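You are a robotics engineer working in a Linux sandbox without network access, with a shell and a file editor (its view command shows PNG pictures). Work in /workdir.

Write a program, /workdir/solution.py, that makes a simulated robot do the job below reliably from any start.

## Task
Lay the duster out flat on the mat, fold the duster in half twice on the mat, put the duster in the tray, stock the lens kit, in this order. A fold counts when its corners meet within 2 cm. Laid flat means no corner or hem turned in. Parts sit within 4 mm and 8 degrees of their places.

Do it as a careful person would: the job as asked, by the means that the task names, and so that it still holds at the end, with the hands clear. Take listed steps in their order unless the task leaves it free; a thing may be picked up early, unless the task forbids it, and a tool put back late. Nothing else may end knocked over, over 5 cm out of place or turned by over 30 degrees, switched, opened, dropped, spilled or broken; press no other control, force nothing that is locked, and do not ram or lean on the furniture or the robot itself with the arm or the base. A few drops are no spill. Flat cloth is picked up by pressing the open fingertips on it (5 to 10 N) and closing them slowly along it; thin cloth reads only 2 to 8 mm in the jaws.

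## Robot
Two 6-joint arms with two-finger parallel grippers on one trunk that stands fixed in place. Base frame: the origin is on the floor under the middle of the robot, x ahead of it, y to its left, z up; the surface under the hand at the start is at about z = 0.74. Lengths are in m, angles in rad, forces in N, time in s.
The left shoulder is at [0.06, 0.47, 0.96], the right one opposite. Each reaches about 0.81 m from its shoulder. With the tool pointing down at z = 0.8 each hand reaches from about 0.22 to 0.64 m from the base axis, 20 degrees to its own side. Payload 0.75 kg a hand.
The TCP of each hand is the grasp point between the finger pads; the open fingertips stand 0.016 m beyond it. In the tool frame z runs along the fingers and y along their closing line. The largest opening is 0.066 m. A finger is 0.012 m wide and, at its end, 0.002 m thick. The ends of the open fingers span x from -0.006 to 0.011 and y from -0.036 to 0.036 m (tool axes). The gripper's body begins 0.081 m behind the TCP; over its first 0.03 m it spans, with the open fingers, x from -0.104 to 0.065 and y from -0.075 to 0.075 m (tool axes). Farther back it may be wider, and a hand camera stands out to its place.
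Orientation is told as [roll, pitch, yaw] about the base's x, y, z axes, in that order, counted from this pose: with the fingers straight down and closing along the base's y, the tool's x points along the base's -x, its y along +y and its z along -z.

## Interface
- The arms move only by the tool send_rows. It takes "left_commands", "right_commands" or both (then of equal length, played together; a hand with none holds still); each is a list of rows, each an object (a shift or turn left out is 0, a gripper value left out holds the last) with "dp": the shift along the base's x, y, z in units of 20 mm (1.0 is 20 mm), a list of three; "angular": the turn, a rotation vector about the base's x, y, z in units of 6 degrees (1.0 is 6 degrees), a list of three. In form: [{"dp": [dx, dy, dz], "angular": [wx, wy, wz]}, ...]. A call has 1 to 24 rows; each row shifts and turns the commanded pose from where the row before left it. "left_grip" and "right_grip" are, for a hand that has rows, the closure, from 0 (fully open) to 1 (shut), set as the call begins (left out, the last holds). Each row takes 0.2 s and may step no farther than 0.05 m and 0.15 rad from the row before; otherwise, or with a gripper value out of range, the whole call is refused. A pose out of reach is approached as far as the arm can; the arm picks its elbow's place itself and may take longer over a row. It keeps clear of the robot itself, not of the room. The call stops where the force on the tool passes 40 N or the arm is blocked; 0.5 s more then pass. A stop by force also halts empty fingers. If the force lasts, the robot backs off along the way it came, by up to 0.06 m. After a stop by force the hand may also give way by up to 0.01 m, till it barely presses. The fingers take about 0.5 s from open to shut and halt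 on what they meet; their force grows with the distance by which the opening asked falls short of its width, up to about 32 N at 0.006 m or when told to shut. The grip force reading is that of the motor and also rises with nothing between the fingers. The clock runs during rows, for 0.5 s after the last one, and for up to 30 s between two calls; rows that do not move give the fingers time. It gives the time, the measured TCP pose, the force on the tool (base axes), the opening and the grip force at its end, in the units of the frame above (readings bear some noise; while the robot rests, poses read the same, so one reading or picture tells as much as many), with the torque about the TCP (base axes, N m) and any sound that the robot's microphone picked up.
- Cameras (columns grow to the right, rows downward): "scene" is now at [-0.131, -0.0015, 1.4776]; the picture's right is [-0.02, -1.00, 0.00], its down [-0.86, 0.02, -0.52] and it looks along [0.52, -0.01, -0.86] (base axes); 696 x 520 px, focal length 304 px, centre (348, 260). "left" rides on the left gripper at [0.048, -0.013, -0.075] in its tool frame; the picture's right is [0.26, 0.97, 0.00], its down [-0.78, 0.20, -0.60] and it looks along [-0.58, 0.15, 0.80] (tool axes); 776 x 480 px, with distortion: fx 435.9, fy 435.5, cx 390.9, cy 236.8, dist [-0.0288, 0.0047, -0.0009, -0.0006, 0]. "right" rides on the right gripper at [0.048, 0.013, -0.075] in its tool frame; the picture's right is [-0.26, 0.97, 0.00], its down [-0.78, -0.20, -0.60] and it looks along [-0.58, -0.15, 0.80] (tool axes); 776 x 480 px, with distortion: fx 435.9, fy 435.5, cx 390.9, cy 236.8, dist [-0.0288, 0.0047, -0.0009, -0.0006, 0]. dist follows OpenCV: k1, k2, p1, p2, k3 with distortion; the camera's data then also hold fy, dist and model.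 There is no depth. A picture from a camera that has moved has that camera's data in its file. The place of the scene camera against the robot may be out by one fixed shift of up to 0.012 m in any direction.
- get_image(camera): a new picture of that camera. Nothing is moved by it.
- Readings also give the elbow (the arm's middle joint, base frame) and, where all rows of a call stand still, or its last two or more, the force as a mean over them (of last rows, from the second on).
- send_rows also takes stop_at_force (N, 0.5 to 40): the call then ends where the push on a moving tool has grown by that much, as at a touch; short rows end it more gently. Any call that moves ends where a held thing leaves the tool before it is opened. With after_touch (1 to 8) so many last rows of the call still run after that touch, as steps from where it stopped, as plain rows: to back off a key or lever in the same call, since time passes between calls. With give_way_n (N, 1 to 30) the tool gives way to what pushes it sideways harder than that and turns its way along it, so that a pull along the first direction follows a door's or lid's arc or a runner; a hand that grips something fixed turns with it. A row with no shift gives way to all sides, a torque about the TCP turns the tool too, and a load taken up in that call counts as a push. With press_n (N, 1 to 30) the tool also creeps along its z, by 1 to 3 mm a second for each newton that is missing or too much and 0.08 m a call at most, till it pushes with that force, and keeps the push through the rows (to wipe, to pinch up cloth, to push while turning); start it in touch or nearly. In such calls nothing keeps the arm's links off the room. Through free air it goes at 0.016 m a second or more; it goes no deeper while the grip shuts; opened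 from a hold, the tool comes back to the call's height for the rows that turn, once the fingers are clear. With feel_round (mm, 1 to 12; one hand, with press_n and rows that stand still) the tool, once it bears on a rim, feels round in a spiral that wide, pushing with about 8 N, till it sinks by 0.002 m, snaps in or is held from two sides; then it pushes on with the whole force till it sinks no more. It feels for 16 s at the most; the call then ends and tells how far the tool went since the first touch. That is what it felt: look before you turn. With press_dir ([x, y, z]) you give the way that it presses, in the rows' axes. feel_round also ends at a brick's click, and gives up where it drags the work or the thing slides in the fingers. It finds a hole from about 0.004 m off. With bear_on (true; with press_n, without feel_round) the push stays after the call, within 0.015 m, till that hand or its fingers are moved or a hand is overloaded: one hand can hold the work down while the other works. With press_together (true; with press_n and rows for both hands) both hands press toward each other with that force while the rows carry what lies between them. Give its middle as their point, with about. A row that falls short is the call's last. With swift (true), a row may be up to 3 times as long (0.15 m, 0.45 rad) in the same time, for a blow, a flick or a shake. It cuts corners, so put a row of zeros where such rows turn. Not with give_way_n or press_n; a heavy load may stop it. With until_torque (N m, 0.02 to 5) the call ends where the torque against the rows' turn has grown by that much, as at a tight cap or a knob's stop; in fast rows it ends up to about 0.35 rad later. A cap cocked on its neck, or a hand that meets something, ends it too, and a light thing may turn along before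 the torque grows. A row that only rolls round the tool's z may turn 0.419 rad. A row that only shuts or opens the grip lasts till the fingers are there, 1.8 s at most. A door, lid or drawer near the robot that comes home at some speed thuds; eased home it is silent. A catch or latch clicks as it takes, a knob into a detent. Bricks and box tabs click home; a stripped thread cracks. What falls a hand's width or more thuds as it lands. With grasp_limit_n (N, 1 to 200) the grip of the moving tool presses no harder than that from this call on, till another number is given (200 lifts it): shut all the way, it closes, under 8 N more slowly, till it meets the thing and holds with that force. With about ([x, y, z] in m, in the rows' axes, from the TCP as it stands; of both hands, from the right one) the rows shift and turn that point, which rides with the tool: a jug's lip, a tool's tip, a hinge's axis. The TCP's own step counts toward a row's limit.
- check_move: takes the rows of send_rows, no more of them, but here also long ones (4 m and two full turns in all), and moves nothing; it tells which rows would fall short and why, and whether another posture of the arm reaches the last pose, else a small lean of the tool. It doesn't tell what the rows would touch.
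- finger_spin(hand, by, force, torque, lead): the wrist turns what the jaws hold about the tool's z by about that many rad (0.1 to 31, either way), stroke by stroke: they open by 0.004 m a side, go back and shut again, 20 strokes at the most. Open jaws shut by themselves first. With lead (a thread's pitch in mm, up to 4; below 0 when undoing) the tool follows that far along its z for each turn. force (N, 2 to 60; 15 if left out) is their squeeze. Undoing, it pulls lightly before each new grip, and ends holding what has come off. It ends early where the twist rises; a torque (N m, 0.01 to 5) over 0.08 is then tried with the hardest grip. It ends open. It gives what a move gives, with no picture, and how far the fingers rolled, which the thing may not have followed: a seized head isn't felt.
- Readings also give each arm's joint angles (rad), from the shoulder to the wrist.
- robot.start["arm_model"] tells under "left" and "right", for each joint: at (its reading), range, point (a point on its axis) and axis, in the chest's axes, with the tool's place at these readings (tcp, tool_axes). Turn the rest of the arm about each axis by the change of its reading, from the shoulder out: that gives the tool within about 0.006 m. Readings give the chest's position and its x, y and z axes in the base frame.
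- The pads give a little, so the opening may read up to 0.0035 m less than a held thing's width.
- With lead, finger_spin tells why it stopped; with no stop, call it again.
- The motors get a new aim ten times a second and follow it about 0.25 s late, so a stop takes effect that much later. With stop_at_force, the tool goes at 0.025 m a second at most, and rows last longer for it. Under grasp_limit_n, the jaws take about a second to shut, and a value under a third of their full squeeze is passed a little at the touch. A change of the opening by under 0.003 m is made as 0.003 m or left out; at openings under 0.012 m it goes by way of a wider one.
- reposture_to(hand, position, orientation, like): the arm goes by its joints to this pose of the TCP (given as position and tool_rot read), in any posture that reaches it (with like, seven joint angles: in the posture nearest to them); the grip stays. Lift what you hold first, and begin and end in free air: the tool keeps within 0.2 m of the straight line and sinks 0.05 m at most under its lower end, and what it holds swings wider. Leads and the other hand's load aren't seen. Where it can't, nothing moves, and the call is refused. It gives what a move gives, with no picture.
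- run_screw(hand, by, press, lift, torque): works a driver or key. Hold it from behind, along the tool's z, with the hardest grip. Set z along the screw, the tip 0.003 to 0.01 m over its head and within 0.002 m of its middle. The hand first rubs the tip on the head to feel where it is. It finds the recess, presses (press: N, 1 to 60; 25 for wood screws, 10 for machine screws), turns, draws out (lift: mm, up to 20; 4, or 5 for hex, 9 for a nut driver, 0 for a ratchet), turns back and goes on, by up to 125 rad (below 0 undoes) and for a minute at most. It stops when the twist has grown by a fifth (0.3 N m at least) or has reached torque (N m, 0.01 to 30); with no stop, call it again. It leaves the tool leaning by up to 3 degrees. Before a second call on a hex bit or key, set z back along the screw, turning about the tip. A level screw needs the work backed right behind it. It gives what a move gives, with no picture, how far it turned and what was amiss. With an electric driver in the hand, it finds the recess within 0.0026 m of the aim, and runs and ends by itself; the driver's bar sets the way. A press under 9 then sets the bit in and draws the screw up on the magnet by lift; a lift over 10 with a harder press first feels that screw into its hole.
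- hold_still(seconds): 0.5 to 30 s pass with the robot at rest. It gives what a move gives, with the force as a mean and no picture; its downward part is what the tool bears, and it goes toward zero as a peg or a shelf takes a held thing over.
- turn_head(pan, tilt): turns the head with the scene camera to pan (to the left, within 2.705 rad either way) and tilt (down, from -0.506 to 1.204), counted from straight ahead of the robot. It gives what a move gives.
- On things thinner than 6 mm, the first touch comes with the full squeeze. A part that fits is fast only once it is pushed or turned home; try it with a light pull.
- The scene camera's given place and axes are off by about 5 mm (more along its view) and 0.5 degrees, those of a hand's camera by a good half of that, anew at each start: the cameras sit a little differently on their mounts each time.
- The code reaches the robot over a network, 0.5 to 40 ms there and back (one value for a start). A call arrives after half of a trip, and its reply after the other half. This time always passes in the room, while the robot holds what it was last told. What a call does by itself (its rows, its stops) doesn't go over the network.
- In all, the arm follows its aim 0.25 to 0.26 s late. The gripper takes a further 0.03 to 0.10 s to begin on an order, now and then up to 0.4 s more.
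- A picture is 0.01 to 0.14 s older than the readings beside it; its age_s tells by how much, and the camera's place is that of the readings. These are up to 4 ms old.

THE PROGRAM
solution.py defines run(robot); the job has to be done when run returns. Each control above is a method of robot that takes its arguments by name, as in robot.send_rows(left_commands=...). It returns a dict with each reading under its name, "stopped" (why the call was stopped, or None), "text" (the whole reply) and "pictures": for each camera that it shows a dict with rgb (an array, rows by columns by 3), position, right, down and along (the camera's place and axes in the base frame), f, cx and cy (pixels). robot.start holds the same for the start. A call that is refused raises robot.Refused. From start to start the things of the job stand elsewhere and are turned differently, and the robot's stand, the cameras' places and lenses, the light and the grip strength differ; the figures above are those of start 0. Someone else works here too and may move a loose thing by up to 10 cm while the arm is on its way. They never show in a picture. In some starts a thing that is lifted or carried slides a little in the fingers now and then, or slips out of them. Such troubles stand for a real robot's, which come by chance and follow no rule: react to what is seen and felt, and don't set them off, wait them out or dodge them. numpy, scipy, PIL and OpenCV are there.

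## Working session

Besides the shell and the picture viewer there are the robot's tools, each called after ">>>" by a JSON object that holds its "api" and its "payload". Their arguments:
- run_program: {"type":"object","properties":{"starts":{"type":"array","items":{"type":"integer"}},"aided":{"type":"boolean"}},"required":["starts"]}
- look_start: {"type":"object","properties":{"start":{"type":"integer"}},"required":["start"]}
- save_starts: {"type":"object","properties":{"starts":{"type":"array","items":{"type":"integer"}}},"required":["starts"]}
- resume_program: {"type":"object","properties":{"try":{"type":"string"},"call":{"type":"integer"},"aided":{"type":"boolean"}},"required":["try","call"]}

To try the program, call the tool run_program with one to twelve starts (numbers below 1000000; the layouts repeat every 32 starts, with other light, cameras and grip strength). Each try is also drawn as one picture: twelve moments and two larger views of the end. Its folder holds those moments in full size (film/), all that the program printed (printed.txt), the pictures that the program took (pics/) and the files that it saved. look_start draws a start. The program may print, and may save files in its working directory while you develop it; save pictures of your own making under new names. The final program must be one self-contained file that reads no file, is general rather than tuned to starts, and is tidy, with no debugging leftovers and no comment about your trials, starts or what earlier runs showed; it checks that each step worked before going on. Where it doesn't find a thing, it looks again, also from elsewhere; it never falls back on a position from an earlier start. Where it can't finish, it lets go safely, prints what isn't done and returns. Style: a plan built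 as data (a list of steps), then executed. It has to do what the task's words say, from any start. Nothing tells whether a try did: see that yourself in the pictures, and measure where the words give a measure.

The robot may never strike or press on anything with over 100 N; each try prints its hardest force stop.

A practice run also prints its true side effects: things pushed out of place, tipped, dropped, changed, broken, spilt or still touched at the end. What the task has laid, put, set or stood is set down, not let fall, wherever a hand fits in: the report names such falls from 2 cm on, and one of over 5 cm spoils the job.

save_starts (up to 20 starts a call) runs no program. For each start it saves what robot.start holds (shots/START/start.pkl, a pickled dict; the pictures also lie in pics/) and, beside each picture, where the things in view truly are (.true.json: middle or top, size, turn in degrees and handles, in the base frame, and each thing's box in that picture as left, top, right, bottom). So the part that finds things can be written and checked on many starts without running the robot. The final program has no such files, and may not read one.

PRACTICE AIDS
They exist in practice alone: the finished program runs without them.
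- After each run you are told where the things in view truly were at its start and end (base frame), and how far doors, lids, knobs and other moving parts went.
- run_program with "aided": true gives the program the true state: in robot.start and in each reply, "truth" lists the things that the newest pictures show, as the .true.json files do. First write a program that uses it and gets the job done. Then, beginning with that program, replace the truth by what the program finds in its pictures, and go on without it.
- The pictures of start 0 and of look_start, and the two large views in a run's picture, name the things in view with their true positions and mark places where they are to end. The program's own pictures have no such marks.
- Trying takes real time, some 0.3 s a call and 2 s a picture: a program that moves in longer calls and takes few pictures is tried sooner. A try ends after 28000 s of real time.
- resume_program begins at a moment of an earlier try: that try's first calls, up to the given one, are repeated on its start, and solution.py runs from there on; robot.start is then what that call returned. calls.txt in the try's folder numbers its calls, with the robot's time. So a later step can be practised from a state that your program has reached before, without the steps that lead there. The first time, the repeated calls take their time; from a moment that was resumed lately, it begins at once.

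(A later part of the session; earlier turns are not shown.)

```bash
cd /workdir; wc -l src/*; cat build.sh; cat src/05_dev.py; cat src/10_geometry.py
```

```text
   71 src/05_dev.py
  134 src/10_geometry.py
  153 src/20_pictures.py
   54 src/25_fitting.py
  198 src/30_arms.py
  261 src/40_pinch.py
  311 src/50_spread.py
  171 src/60_fold.py
  175 src/75_kitsight.py
  251 src/80_kit.py
   47 src/85_tray.py
   57 src/90_plan.py
 1883 total
#!/bin/bash
# usage: build.sh [extra files] : development build
cd /workdir; cat src/05_dev.py src/[1-9]*.py "$@" > solution.py; echo; echo 'run = dev(run)' >> solution.py; python3 -m py_compile solution.py && echo built
import time, pickle, traceback
import numpy as np, cv2
_T0=time.time(); _log=open('log.txt','w'); _N=[0]; TRUTH={}; _calls=[0]; MAXCALLS=[150]
def _f(x):
    if isinstance(x,np.ndarray): return np.round(x,3).tolist()
    if isinstance(x,(float,np.floating)): return round(float(x),4)
    if isinstance(x,(list,tuple)): return [_f(y) for y in x]
    if isinstance(x,dict): return {k:_f(y) for k,y in x.items()}
    return x
def log(*a): print(*[_f(x) for x in a],file=_log,flush=True)
def show(rig,hands):
    L=rig.state
    log('  >',_calls[0],L['time'],*[f"{h[0]} {_f(rig.pose(h)[:3])} {rig.pose(h)[3:].round().astype(int).tolist()} F{L[h+'_contact_force']} w{L[h+'_width']}/{L[h+'_grip_force']}" for h in hands],(L['stopped'] or '')[:100],'SHORT '+L['text'][L['text'].find('short by')-90:][:160].replace('\n',' ') if 'short by' in L['text'] else '')
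def save(name,rgb,marks=(),text='',scale=1):
    im=cv2.resize(np.ascontiguousarray(rgb),None,fx=scale,fy=scale,interpolation=cv2.INTER_CUBIC)
    for i,m in enumerate(marks):
        if np.abs(m).max()<1e4: cv2.drawMarker(im,tuple(int(round((v+0.5)*scale)) for v in m),[(255,0,255),(0,255,0),(255,0,0),(0,255,255)][i%4],0,9,1)
    if im.shape[:2]==(480,776): im=np.ascontiguousarray(im[::-1,::-1])
    cv2.putText(im,text,(2,im.shape[0]-6),0,0.5,(255,255,255))
    _N[0]+=1; cv2.imwrite(f'{name}_{_N[0]:03d}.png',im[...,::-1]); log('  pic',f'{name}_{_N[0]:03d}',text,'rt',round(time.time()-_T0))
def dump(name,obj): pickle.dump(obj,open(f'{name}_{_N[0]:03d}.pkl','wb'))
class Spy:
    def __init__(s,r): s._r=r; s.start=r.start; s.Refused=r.Refused; s._t(r.start)
    def _t(s,o):
        for t in o.get('truth') or []: TRUTH[t['name']+('2' if t['name']=='tray' and 'top' in t else '')]=t
    def __getattr__(s,k):
        def f(**kw):
            _calls[0]+=1; assert _calls[0]<MAXCALLS[0],'too many calls'; o=getattr(s._r,k)(**kw); s._t(o); return o
        return f
def dev(fn):
    def run(robot):
        try: fn(Spy(robot))
        except Exception: log(traceback.format_exc()); print('EXC')
    return run
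def own(): return np.array(TRUTH['duster']['own_corners']) if 'duster' in TRUTH else np.zeros((0,3))
def off_corner(p):
    c=own()
    if not len(c): return None
    d=np.linalg.norm(c[:,:len(p)]-p,axis=1); return (int(d.argmin()),round(d.min()*1000))
def hp(rig,h,text=''):
    v=rig.look(h); p,a=rig.tool(h); w=rig.width(h)/2; im=v.rgb.copy()
    for c in own(): cv2.drawMarker(im,tuple(int(x) for x in np.clip(v.project(c),-999,999)),(255,0,0),0,9,1)
    save('h',np.ascontiguousarray(im[::-1,::-1][130:480,160:620]),text=f"{h[0]} {text} w{rig.width(h)*1000:.1f} {off_corner(rig.tips(h))}")
def vp(view,chart,text,marks=()):
    im=chart.rgb.copy(); t=TRUTH.get('duster')
    for i,c in enumerate(own()): cv2.circle(im,tuple(int(round(x)) for x in chart.pixels(view.on_plane(view.project(c)))),2,(255,0,0),-1)
    log('TOP',text,t and (t['own_corners'],t['lies_open'],t['top_z']))
    save('v',im,[chart.pixels(m) for m in marks],f"{text} {t and t['lies_open']}")
def _dots(v,pts,im,col):
    for q in v.project(np.array(pts)): cv2.circle(im,tuple(np.clip(q,-999,1999).round().astype(int).tolist()),1,col,-1)
def kp(v,p,foot,axis,text):
    im=(255*(v.rgb/255.)**0.7).astype(np.uint8); front,side,d,h=[a[0] for a in facing(v,foot[None],axis[None])]
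    z,r,sl,_=p.slices(0.004).T; g=np.arccos(np.clip((r+sl*(h-z))/d,-1,1))
    pts=[foot+zz*axis+rr*(np.cos(a)*front+np.sin(a)*side) for sg in (1,-1) for zz,rr,a in zip(z,r,sg*g)]
    pts+=[foot+zz*axis+rr*(np.cos(a)*front+np.sin(a)*side) for zz,rr in [(0,p.radius)]+[(b[0],b[2]) for b in p.bands] for a in np.linspace(-1.1,1.1,7)]
    _dots(v,pts,im,(0,255,0)); save('k',im,text=text); log('KP',p.name,text)
def kr(v,rack,text):
    im=v.rgb.copy(); _dots(v,placed(rack_edges(0),rack)[0],im,(255,0,255)); save('k',im,text=text); log('KR',rack,text)
def true_gap(p):
    if p.name not in TRUTH or 'tray' not in TRUTH: return None
    tr=TRUTH['tray']; yaw=tr['yaw']+90; r0=np.r_[np.array(tr['centre'][:2])+0.108*towards(yaw),RACK_TOP,yaw]; t=TRUTH[p.name]
    return ((hole_of(p,r0)-np.r_[t['centre'][:2],t['foot_top_z'][0]])*1000).round(),t['tilt']
def sv(rig,t=''): save('s',rig.look('scene').rgb[120:400,200:580],scale=1.5,text=t)
def spread_of():
    c=own()
    if not len(c): return None
    return (np.linalg.norm(c[:,None,:2]-c[:,:2],axis=2).max()*1000).round(), ((c-[*c[0,:2],TABLE])*1000).round().astype(int).tolist()
def gaps():
    c=own()
    if not len(c): return None
    d=np.linalg.norm(c[:,None,:2]-c[:,:2],axis=2); return (np.sort(d,axis=1)[:,1:].max(0)*1000).round().tolist(), TRUTH['duster']['lies_open'], TRUTH['duster']['top_z']
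"""Spread the duster, fold it twice, lay it in the tray and stock the lens kit.

Lengths are in metres, angles in degrees, places in the base frame.  A hand's
pose is (x, y, z, yaw, lean_x, lean_y): the jaws close at right angles to the
heading yaw, and the fingers lean from straight down towards (lean_x, lean_y).
"""
from dataclasses import dataclass
from functools import partial
from itertools import permutations

import cv2
import numpy as np
from numpy.linalg import norm
from scipy.ndimage import gaussian_filter1d, minimum_filter1d
from scipy.optimize import least_squares
from scipy.spatial.transform import Rotation

HANDS = ("left", "right")
SIDE_OF = {"left": 1, "right": -1}
SHOULDER = {"left": np.array([0.06, 0.47, 0.96]), "right": np.array([0.06, -0.47, 0.96])}
UPPER_ARM, FOREARM, WRIST_TO_TCP = 0.3059, 0.3, 0.2
FINGERTIP, FULL_OPENING = 0.016, 0.066
PARKED = {"left": (0.25, 0.45, 1.05, -10, 10, 0), "right": (0.25, -0.33, 1.05, 30, 9, 5)}
POSE_SCALE = np.array([1, 1, 1, 0.002, 0.002, 0.002])
UP = np.array([0.0, 0.0, 1.0])
FINGERS_DOWN = np.diag([-1.0, 1.0, -1.0])

TABLE = 0.741
MAT_HALF = np.array([0.19, 0.20])
SIDE = 0.316


class Failed(Exception):
    """A step could not be done."""


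# ---------------------------------------------------------------- geometry

def unit(v):
    return np.asarray(v, float) / norm(v)


def heading(v):
    return np.degrees(np.arctan2(v[1], v[0]))


def towards(angle):
    return np.array([np.cos(np.radians(angle)), np.sin(np.radians(angle))])


def wrap(angle):
    return (angle + 180) % 360 - 180


def at(p, z):
    return np.array([p[0], p[1], z], float)


def bearing(hand, p):
    return heading((p[0] - SHOULDER[hand][0], p[1] - SHOULDER[hand][1]))


def turn(rotvec):
    return Rotation.from_rotvec(rotvec).as_matrix()


def turn_between(a, b):
    return Rotation.from_matrix(b @ a.T).as_rotvec()


def leaning(lean_x, lean_y):
    return turn(np.radians([lean_y, -lean_x, 0]))


def tool_axes(yaw, lean_x, lean_y):
    return leaning(lean_x, lean_y) @ turn(UP * np.radians(yaw)) @ FINGERS_DOWN


def lowest_edge(axes):
    """Where the fingertips first meet the table, from the TCP."""
    return axes @ [np.interp(-axes[2, 0], [-0.15, 0.15], [-0.003, 0.0075]), 0, FINGERTIP]


def tips_at(p, z, yaw, tilt=0, lean=None):
    """The pose with the fingertips over p at height z, tilted towards the heading lean (or yaw)."""
    wrist = np.r_[yaw, tilt * towards(yaw if lean is None else lean)]
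    return np.r_[at(p, z) - lowest_edge(tool_axes(*wrist)), wrist]


def posture(hand, p, axes):
    """Joint angles (rad) for a pose, and the tool's twist per radian of each joint."""
    shoulder, along = SHOULDER[hand], axes[:, 2]
    wrist = p - WRIST_TO_TCP * along
    span = wrist - shoulder
    length = np.clip(norm(span), 0.05, UPPER_ARM + FOREARM - 1e-4)
    outward = unit(at(span, 0))
    sideways = np.cross(UP, outward)
    lean = np.arctan2(span @ outward, span[2]) - np.arccos(
        (UPPER_ARM ** 2 + length ** 2 - FOREARM ** 2) / (2 * UPPER_ARM * length))
    bend = np.arccos((length ** 2 - UPPER_ARM ** 2 - FOREARM ** 2) / (2 * UPPER_ARM * FOREARM))
    elbow = shoulder + UPPER_ARM * (outward * np.sin(lean) + UP * np.cos(lean))
    forearm = outward * np.sin(lean + bend) + UP * np.cos(lean + bend)
    hinge = unit(np.cross(forearm, along) + 1e-9)
    angles = np.array([
        np.arctan2(span[1], span[0]), lean, bend,
        np.arctan2(sideways @ along, np.cross(sideways, forearm) @ along),
        np.arccos(np.clip(forearm @ along, -1, 1)),
        np.arctan2(np.cross(hinge, axes[:, 1]) @ along, hinge @ axes[:, 1])])
    about = np.array([UP, sideways, sideways, forearm, hinge, along])
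    levers = p - np.array([shoulder, shoulder, elbow, wrist, wrist, wrist])
    return angles, np.c_[about, np.cross(about, levers)].T


def reachable(hand, pose, least_bend=0.4):
    """Whether a pose keeps clear of joint limits, full stretch and a straight wrist."""
    angles, _ = posture(hand, np.asarray(pose[:3], float), tool_axes(*pose[3:]))
    return bool(np.all(angles > [-1.7, -1.5, least_bend, -1.5, 0.22, -2.85])
                and np.all(angles < [1.7, 1.37, 2.45, 1.5, 2.05, 2.85]))


def leant(pose, lean):
    """The pose with that much more lean, turned about the fingertips."""
    wrist = pose[3:] + np.r_[0, lean]
    return np.r_[pose[:3] + FINGERTIP * (tool_axes(*pose[3:]) - tool_axes(*wrist))[:, 2], wrist]


def within_reach(hand, pose):
    """The pose with the least added lean at which it is reachable; high up, with room to spare."""
    outward = towards(bearing(hand, pose))
    for least_bend in (np.interp(pose[2], [0.83, 0.95], [0.4, 0.75]), 0.55, 0.4, 0.25):
        for extra in sorted(range(-40, 82, 2), key=abs):
            if reachable(hand, leant(pose, extra * outward), least_bend):
                return leant(pose, extra * outward)
    return pose
```

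```bash
cd /workdir; cat src/30_arms.py src/40_pinch.py
```

```text
# ---------------------------------------------------------------- the robot

class Rig:
    """Moves the arms and takes pictures, correcting both by what calibrate found."""

    def __init__(self, robot):
        self.robot, self.state = robot, robot.start
        self.errors = {camera: np.zeros(9) for camera in ("scene", *HANDS)}
        self.random = np.random.default_rng(0)

    def reading(self, hand):
        axes = Rotation.from_euler("xyz", self.state[hand + "_tool_rot"]).as_matrix() @ FINGERS_DOWN
        return np.array(self.state[hand + "_position"]), axes

    def corrected(self, hand, p, axes, sign=1):
        twist = sign * posture(hand, p, axes)[1] @ self.errors[hand][:6]
        return p + twist[3:], turn(twist[:3]) @ axes

    def tool(self, hand):
        return self.corrected(hand, *self.reading(hand))

    def tips(self, hand):
        p, axes = self.tool(hand)
        return p + FINGERTIP * axes[:, 2]

    def pose(self, hand):
        p, axes = self.tool(hand)
        lean = np.degrees(np.arccos(np.clip(-axes[2, 2], -1, 1))) * towards(heading(axes[:, 2]))
        yaw, ahead = heading((leaning(*lean).T @ axes)[:, 1]) - 90, bearing(hand, p)
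        return np.r_[p, ahead + wrap(yaw - ahead), lean]

    def width(self, hand):
        return self.state[hand + "_width"]

    def force(self, hand):
        return np.array(self.state[hand + "_contact_force"])

    def shot(self, camera):
        """An uncorrected view, and a function that corrects it for given errors."""
        view = View.of(self.robot.get_image(camera=camera)["pictures"][camera])
        if camera == "scene":
            return view, lambda errors: view.moved(errors[:6], view.position)
        p, axes = self.reading(camera)
        twists = posture(camera, p, axes)[1]
        return view, lambda errors: view.moved(
            twists @ errors[:6] + np.r_[0, 0, 0, axes @ errors[6:]], p)

    def look(self, camera):
        return self.shot(camera)[1](self.errors[camera])

    def send(self, rows, grip=None, **options):
        """Play rows of (shift, turn) for each hand; grip gives openings. True if all were played."""
        for hand, opening in (grip or {}).items():
            options[hand + "_grip"] = 1 - opening / FULL_OPENING
        for first in range(0, max(map(len, rows.values())), 24):
            commands = {hand + "_commands": [{"dp": list(shift / 0.02), "angular": list(np.degrees(spin) / 6)}
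                                             for shift, spin in steps[first:first + 24]]
                        for hand, steps in rows.items()}
            self.state = self.robot.send_rows(**commands, **options)
            show(self, rows)  #D
            if self.state["stopped"] or "short by" in self.state["text"]:
                return False
        return True

    def shift(self, shifts, step=0.02, rows=1, **options):
        rows = max(rows, *(int(np.ceil(norm(shift) / step)) for shift in shifts.values()))
        return self.send({hand: [(np.asarray(shift, float) / rows, np.zeros(3))] * rows
                          for hand, shift in shifts.items()}, **options)

    def stay(self, hands, rows=1, **options):
        return self.shift({hand: np.zeros(3) for hand in hands}, rows=rows, **options)

    def rows_through(self, paths):
        rows = {}
        for hand, poses in paths.items():
            stations = [self.reading(hand)] + [self.corrected(hand, pose[:3], tool_axes(*pose[3:]), -1) for pose in poses]
            rows[hand] = [(b[0] - a[0], turn_between(a[1], b[1])) for a, b in zip(stations, stations[1:])]
        split = {hand: [] for hand in rows}
        for together in zip(*rows.values()):
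            parts = 1 + int(max(max(norm(shift) / 0.049, norm(spin) / 0.145) for shift, spin in together))
            for hand, (shift, spin) in zip(rows, together):
                split[hand] += [(shift / parts, spin / parts)] * parts
        return split

    def move(self, paths, step=0.04, **options):
        """Take each hand through its poses (one, or as many as the other's), leaning it where reach needs that."""
        paths = {hand: np.vstack([self.pose(hand), path]) for hand, path in paths.items()}
        for hand, path in paths.items():
            ahead = bearing(hand, path.T)
            path[:, 3] = ahead + wrap(path[:, 3] - ahead)
        dense = {hand: [] for hand in paths}
        for leg in range(1, max(map(len, paths.values()))):
            count = 1 + int(max(max(norm(change[:3]) / step, norm(change[3:]) / 6)
                                for change in (path[leg] - path[leg - 1] for path in paths.values())))
            for hand, path in paths.items():
                dense[hand] += [within_reach(hand, pose) for pose in np.linspace(*path[leg - 1:leg + 1], count + 1)[1:]]
        for _ in range(5):
            if self.send(self.rows_through(dense), **options):
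                return True
            done = np.argmin(sum(norm((np.array(poses) - self.pose(hand)) * POSE_SCALE, axis=1)
                                 for hand, poses in dense.items()))
            dense = {hand: poses[done + 2:] for hand, poses in dense.items()}
            if self.state["stopped"] or not any(dense.values()):
                break
        return False

    def settle(self, poses, within=0.0015, **options):
        """Repeat a short move till the soft joints have really got there, or what lies below holds the hand up."""
        poses = {hand: np.array(pose) for hand, pose in poses.items()}
        for attempt in range(4):
            for hand, pose in poses.items():
                if attempt and self.force(hand)[2] > 12:
                    pose[2] = max(pose[2], self.pose(hand)[2])
            misses = [self.pose(hand) - pose for hand, pose in poses.items()]
            if all(norm(miss[:3]) < within and norm(miss[3:]) < 500 * within for miss in misses):
                break
            self.move(poses, step=0.02, **options)

    def miss(self, hand, pose):
        """The turn and the shift that would take a hand to a pose."""
        p, axes = self.tool(hand)
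        return np.r_[turn_between(axes, tool_axes(*pose[3:])), pose[:3] - p]

    def swoop(self, fixes, drop, deeper=0.0, **options):
        """Back off with every joint and come straight down again, moved by a fix, so that the joints stick as before."""
        rows = {}
        for hand, fix in fixes.items():
            twists = posture(hand, *self.reading(hand))[1]
            rates = np.linalg.solve(twists, np.r_[0, 0, 0, UP])
            way = np.where(np.abs(rates) > 0.5, np.sign(rates), [-1, 1, 1, 1, 1, 1])
            up = np.r_[0, 0, 0, UP] * drop
            aside = twists @ (way * np.radians([1.2, 0.8, 0.8, 3, 3, 3]))
            aside[5] = 0.006
            steps = [up, aside] + [(fix - aside) / 2] * 2 + [-up / 3] * round(3 + 3 * deeper / drop)
            rows[hand] = [(step[3:], step[:3]) for step in steps]
        return self.send(rows, **options)

    def rise(self, hands, z):
        self.shift({hand: UP * max(0.0, z - self.pose(hand)[2]) for hand in hands}, step=0.03)

    def park(self, hands=HANDS):
        away = [hand for hand in hands if norm(self.pose(hand)[:3] - PARKED[hand][:3]) > 0.04]
        if away:
            self.move({hand: [np.r_[self.pose(hand)[:2], max(self.pose(hand)[2], 0.93), self.pose(hand)[3:]],
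                              PARKED[hand]] for hand in away})

    def calibrate(self, shots, mat):
        """Refine the errors of joints and cameras, and the mat's place, by views of the mat's border."""
        joints = np.r_[np.radians([0.5, 0.5, 0.5, 2, 2, 3]), [0.0005] * 3]
        spread = np.r_[np.radians([0.5] * 3), [0.01] * 6, joints, joints]
        cameras = ("scene", *HANDS)
        known = np.array([self.errors[camera] for camera in cameras])
        seen = [(cameras.index(camera), correct, mat_border(view.rgb)) for camera, view, correct in shots]

        def misfit(x):
            errors = known + (x[2:] * spread).reshape(3, 9)
            return np.concatenate([off_border(correct(errors[i]), pixels, mat + x[:2] / 100) * 0.2
                                   for i, correct, pixels in seen if len(pixels) > 20] + [x[2:] * 0.5])

        x = least_squares(misfit, np.zeros(29), loss="soft_l1", f_scale=0.5).x
        self.errors = dict(zip(cameras, known + (x[2:] * spread).reshape(3, 9)))
        log("calibrated", mat + x[:2] / 100, [(c, np.degrees(e[:6]).round(2).tolist(), (e[6:] * 1000).round(1).tolist()) if c != "scene" else (np.degrees(e[:3]).round(2).tolist(), (e[3:6] * 1000).round(1).tolist()) for c, e in self.errors.items()], "rms px", np.sqrt(np.mean(misfit(x)[:-27] ** 2)) * 5, [len(s[2]) for s in seen])  #D
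        return mat + x[:2] / 100


SURVEY = [
    {"left": (-0.08, 0.17, 0.97, -55, 0, 0), "right": (-0.17, -0.24, 0.97, 50, 6, 8)},
    {"left": (0.02, 0.20, 0.88, -115, 0, 0), "right": (-0.13, -0.20, 0.88, 5, 20, 2)},
    {"left": (0.0, 0.07, 0.88, 15, 10, 3), "right": (-0.15, -0.22, 0.88, 95, 0, 15)},
]


def survey(rig):
    """Find the mat, and calibrate the arms and cameras on it. Returns its centre."""
    rig.move({hand: PARKED[hand] for hand in HANDS}, grip=dict.fromkeys(HANDS, FULL_OPENING))
    for pan, tilt in [(0.22, 0.9), (0.0, 1.0), (0.45, 0.9)]:
        rig.state = rig.robot.turn_head(pan=pan, tilt=tilt)
        shots = [("scene", *rig.shot("scene"))]
        table = shots[0][1].from_above([0.5, 0.2], 0.45, 0.002)
        places = table.places(pixels_of(mat_mask(table.rgb)))
        if len(places) and np.all(np.abs(np.ptp(places, axis=0) - 2 * MAT_HALF) < 0.06):
            break
    else:
        raise Failed("the mat was not found")
    mat = (places.min(0) + places.max(0)) / 2
    fingers = {hand: [] for hand in HANDS}
    for poses in SURVEY:
        rig.move({hand: np.add(pose, [*mat, 0, 0, 0, 0]) for hand, pose in poses.items()})
        rig.stay(HANDS)
        for hand in HANDS:
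            shots.append((hand, *rig.shot(hand)))
            fingers[hand].append(shots[-1][1].in_frame(*rig.reading(hand)))
    for hand in HANDS:
        rig.errors[hand][6:] = camera_offset(fingers[hand])
    log("OFFSETS", [rig.errors[hand][6:] * 1000 for hand in HANDS])  #D
    return rig.calibrate(shots, mat)


# ---------------------------------------------------------------- taking hold of cloth

PRESS = {"press_n": 7, "press_dir": [0, 0, -1]}
PINCH_OPENING = 0.05


def wrist_for(hand, point, pleat, leeway):
    """(cost, yaw, tilt) of the best way to pinch up a pleat of that heading at a point, or None."""
    ahead = bearing(hand, point)
    margin = 0.015 * towards(ahead)
    options = []
    for off in range(-leeway, leeway + 1, 10):
        for yaw in (ahead + wrap(pleat + off - ahead), ahead + wrap(pleat + off + 180 - ahead)):
            if abs(yaw - ahead) > 115:
                continue
            for tilt in range(0, 43, 3):
                if all(reachable(hand, tips_at(point + margin * side, z, yaw, tilt))
                       for side, z in [(1, TABLE), (-1, TABLE), (0, TABLE + 0.06)]):
                    options.append((abs(off) + 0.3 * tilt + 0.1 * abs(yaw - ahead), yaw, tilt))
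                    break
    return min(options, default=None)


def roll_of(rig, hand):
    return np.degrees(np.arcsin(rig.tool(hand)[1][2, 1]))


def rock(rig, rolls, rows):
    """Press the fingertips down while rolling them. Returns each hand's roll and height."""
    still = np.zeros(3)
    rig.send({hand: [(still, at(towards(rig.pose(hand)[3]), 0) * np.radians(roll - roll_of(rig, hand)) / 2)] * 2
              + [(still, still)] * rows for hand, roll in rolls.items()}, **PRESS)
    return {hand: (roll_of(rig, hand), rig.tips(hand)[2]) for hand in rolls}


def press_level(rig, hands):
    """Press both fingertips of each hand on the table: it sits lowest where they are level."""
    one = rock(rig, dict.fromkeys(hands, -4), 7)
    other = rock(rig, dict.fromkeys(hands, 4), 2)
    level = {hand: np.clip((one[hand][0] + other[hand][0]) / 2 + np.degrees(
        (one[hand][1] - other[hand][1]) / (rig.width(hand) + 0.002)), -3, 3) for hand in hands}
    got = rock(rig, level, 1)
    if any(abs(got[hand][0] - level[hand]) > 0.5 for hand in hands):
        got = rock(rig, level, 1)
    log("level", level, got)  #D


@dataclass
class Hold:
    """Where to pinch: at a tip of the cloth, in a pleat of that heading.

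    With an offset the outer fingertip stands that far from the tip; without, the jaws close across the tip.
    """
    tip: Tip
    pleat: float
    offset: np.ndarray = None

    @classmethod
    def across(cls, tip):
        return cls(tip, heading(tip.outward))

    def wrist(self, hand):
        if self.offset is None:
            return wrist_for(hand, self.tip.point - 0.02 * self.tip.outward, self.pleat, 50)
        return wrist_for(hand, self.tip.point + self.offset - 0.01 * self.tip.outward, self.pleat, 20)


def viewpoint(point, z, yaw, tilt, aside=0.0):
    """A pose from which the hand's camera sees a point between the open fingers."""
    pose = tips_at(point, z, yaw, tilt)
    pose[:3] = at(point, z) - tool_axes(*pose[3:]) @ [-0.028, aside, 0.095]
    return pose


def height_of(views, point):
    """The height of the cloth's border, which the first view shows over a point of the table."""
    masks = [duster_mask(view.rgb) for view in views]
    pixel = views[0].project(at(point, TABLE))
    steps = np.linspace(-0.012, 0.012, 25)
    square = np.array([(x, y, 0) for x in steps for y in steps])

    def mismatch(z):
        points = views[0].on_plane(pixel, z) + square
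        one, other = (sample(mask, view.project(points)) for mask, view in zip(masks, views))
        return np.mean(one != other) + 0.3 * (z - TABLE)

    return min(TABLE + np.arange(0, 0.05, 0.002), key=mismatch)


def pinch_spot(views, hold, yaw, opening):
    """Where to close the jaws, from two close views of the tip; None if it is not there."""
    def cloth_at(z, around, radius):
        chart = views[0].from_above(around, 0.08, 0.0005, z)
        mask = opened(duster_mask(chart.rgb), 5)
        places = chart.places(pixels_of(mask))
        return chart, mask, places[norm(places - around, axis=1) < radius]

    _, _, cloth = cloth_at(TABLE, hold.tip.point, 0.035)
    if len(cloth) < 50:
        save("p", views[0].rgb, text="none")  #D
        return None
    seen = cloth[np.argmax(cloth @ hold.tip.outward)]
    z = height_of(views, seen)
    end = views[0].on_plane(views[0].project(at(seen, TABLE)), z)[:2]
    chart, mask, cloth = cloth_at(z, end, 0.025)
    across, steps = towards(yaw + 90), np.arange(-0.05, 0.0501, 0.001)
    if hold.offset is not None:
        spot = end + hold.offset - across * np.sign(across @ hold.tip.outward) * opening / 2
    else:
        inward = unit(cloth.mean(0) - end)
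        for depth in np.arange(0.014, 0.029, 0.002):
            covered = steps[sample(mask, chart.pixels(end + depth * inward + steps[:, None] * across))]
            if len(covered) > 1000 * opening + 3:
                break
        if len(covered) == 0:
            return None
        slack = max(0, (np.ptp(covered) - opening) / 2 - 0.003)
        middle = (covered[0] + covered[-1]) / 2
        spot = end + depth * inward + across * (middle - np.clip(middle, -slack, slack))
    save("p", chart.rgb, chart.pixels(np.array([hold.tip.point, end, spot + across * opening / 2, spot - across * opening / 2])), f"z{(z - TABLE) * 1000:.0f} {off_corner(at(end, z))}")  #D
    return spot


def holding(rig, hand):
    return 0.0005 < rig.width(hand) < 0.025 and rig.state[hand + "_grip_force"] > 1.5


def touch_down(rig, spots, wrists, opening, within, aim=None):
    """Press the level fingertips on the spots, after rehearsing the way in the air; land again where they miss.

    After each landing, aim may tell a better spot for the hand.
    """
    hover = 0.016
    poses = {hand: tips_at(spot, TABLE + hover, *wrists[hand]) for hand, spot in spots.items()}
    rig.move({hand: [pose + np.r_[height * UP, 0, 0, 0] for height in (0.03, 0.004)] for hand, pose in poses.items()},
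             step=0.03, grip=dict.fromkeys(spots, opening))
    for _ in range(2):
        rig.swoop({hand: rig.miss(hand, pose) for hand, pose in poses.items()}, 0.015)
    fixes, drop, deeper = {hand: rig.miss(hand, pose) * 0.7 for hand, pose in poses.items()}, 0.015, hover
    for attempt in range(6):
        rig.swoop(fixes, drop, deeper)
        rig.stay(fixes, rows=4, **PRESS)
        if aim:
            poses = {hand: tips_at(aim(hand), TABLE + hover, *wrists[hand]) for hand in fixes}
        misses = {hand: rig.miss(hand, poses[hand]) * [1, 1, 1, 1, 1, 0] for hand in fixes}
        log("TOUCH", *[(h, (m[3:5] * 1000).round(1).tolist(), np.degrees(m[:3]).round(1).tolist(), rig.force(h)) for h, m in misses.items()])  #D
        fixes = {hand: miss for hand, miss in misses.items()
                 if max(norm(miss[3:]), 0.002 * abs(roll_of(rig, hand))) > within * (1 + 0.15 * attempt)}
        drop, deeper = 0.021, 0.0
        if not fixes:
            break


def shut_on(rig, hands):
    """Close the pressed fingertips along the cloth. Returns the hands that missed, opened again."""
    for hand in hands: hp(rig, hand)  #D
    for _ in range(3):
        if rig.stay(hands, grip=dict.fromkeys(hands, 0), grasp_limit_n=30, **PRESS) and all(
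                rig.width(hand) < 0.006 for hand in hands):
            break
    rig.stay(hands)
    for hand in hands: hp(rig, hand); log("SHUT", _calls[0], hand, rig.width(hand), rig.state[hand + "_grip_force"], rig.tips(hand), own())  #D
    missed = [hand for hand in hands if not holding(rig, hand)]
    if missed:
        rig.shift({hand: 0.04 * UP for hand in missed})
    return missed


def close_on(rig, spots, wrists, opening, lift=0.055):
    """Press the fingertips on the spots, close them along the cloth and lift. Returns the hands that missed."""
    poses = {hand: tips_at(spot, TABLE + 0.009, *wrists[hand]) for hand, spot in spots.items()}
    rig.move({hand: [pose + np.r_[height * UP, 0, 0, 0] for height in (0.04, 0.012)] for hand, pose in poses.items()},
             step=0.02, grip=dict.fromkeys(spots, opening))
    rig.settle(poses, 0.002)
    press_level(rig, spots)
    for hand in spots: hp(rig, hand)  #D
    for _ in range(3):
        if rig.stay(spots, grip=dict.fromkeys(spots, 0), grasp_limit_n=30, **PRESS) and all(
                rig.width(hand) < 0.006 for hand in spots):
            break
    rig.shift({hand: lift * UP for hand in spots})
    for hand in spots: hp(rig, hand); log("PINCH", hand, opening, wrists[hand], rig.width(hand), off_corner(rig.tips(hand)))  #D
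    return [hand for hand in spots if not holding(rig, hand)]


def pinch(rig, holds):
    """Pinch up the cloth at each given hand's hold. True if every hand has it."""
    wrists = {hand: hold.wrist(hand)[1:] for hand, hold in holds.items()}
    waiting, opening = list(holds), PINCH_OPENING
    rig.rise(waiting, 0.86)
    for attempt in range(3):
        views = {hand: [] for hand in waiting}
        for aside in (0.03, 0.0):
            poses = {hand: viewpoint(holds[hand].tip.point, TABLE, *wrists[hand], aside * SIDE_OF[hand])
                     for hand in waiting}
            if aside and not attempt:
                poses = {hand: [np.r_[pose[:2], 0.88, pose[3:]], pose] for hand, pose in poses.items()}
            rig.move(poses, grip=dict.fromkeys(waiting, FULL_OPENING))
            for hand in waiting:
                views[hand].insert(0, rig.look(hand))
        spots = {hand: pinch_spot(views[hand], holds[hand], wrists[hand][0], opening) for hand in waiting}
        if any(spot is None for spot in spots.values()):
            return False
        waiting = close_on(rig, spots, wrists, opening)
        if not waiting:
            return True
        opening = min(FULL_OPENING, opening + 0.008)
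    return False


def let_go(rig, hands, opening=0.03):
    rig.stay(hands, grip=dict.fromkeys(hands, opening))
    rig.rise(hands, 0.86)


def set_down(rig, hands):
    rig.move({hand: rig.pose(hand) - np.r_[max(0, rig.tips(hand)[2] - TABLE - 0.02) * UP, 0, 0, 0] for hand in hands})
    let_go(rig, hands)


def span(rig):
    return norm(rig.tips("left") - rig.tips("right"))


def stretch(rig, most):
    """Part the hands till the cloth is taut. Returns the width between them."""
    apart = unit(rig.tips("left") - rig.tips("right"))
    for _ in range(10):
        before = span(rig)
        way = apart * min(0.06, (most + 0.02 - before) / 2)
        rig.shift({"left": way, "right": -way}, step=0.004, stop_at_force=6)
        log("stretch", before, span(rig))  #D
        if span(rig) < before + 0.004 or span(rig) > most or not all(holding(rig, hand) for hand in HANDS):
            break
    return span(rig)


def stroke_wrist(hand, start, shift):
    farthest = max(start, start + shift, key=lambda p: norm(p - SHOULDER[hand][:2]))
    return wrist_for(hand, farthest, bearing(hand, farthest), 0)


def drag(rig, strokes):
    """Press the fingertips of each hand on the cloth at a start and pull it along the table by a shift."""
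    wrists = {hand: stroke_wrist(hand, *stroke)[1:] for hand, stroke in strokes.items()}
    rig.rise(strokes, 0.82)
    rig.move({hand: [tips_at(start, z, *wrists[hand]) for z in (0.82, TABLE + 0.025)]
              for hand, (start, _) in strokes.items()}, grip=dict.fromkeys(strokes, 0))
    rig.settle({hand: tips_at(start, TABLE + 0.008, *wrists[hand]) for hand, (start, _) in strokes.items()}, 0.004)
    rig.stay(strokes, rows=7, **PRESS)
    begun = {hand: rig.tips(hand)[:2] for hand in strokes}
    pieces = 1 + int(max(norm(shift) for _, shift in strokes.values()) / 0.025)
    for piece in range(1, pieces + 3):
        ways = {hand: begun[hand] + shift * min(1, piece / pieces) - rig.tips(hand)[:2]
                for hand, (_, shift) in strokes.items()}
        if piece > pieces and max(map(norm, ways.values())) < 0.004:
            break
        rig.shift({hand: at(way, 0) for hand, way in ways.items()}, step=0.008, **PRESS)
    rig.move({hand: rig.pose(hand) + np.r_[0.06 * UP, 0, 0, 0] for hand in strokes}, step=0.02)
```

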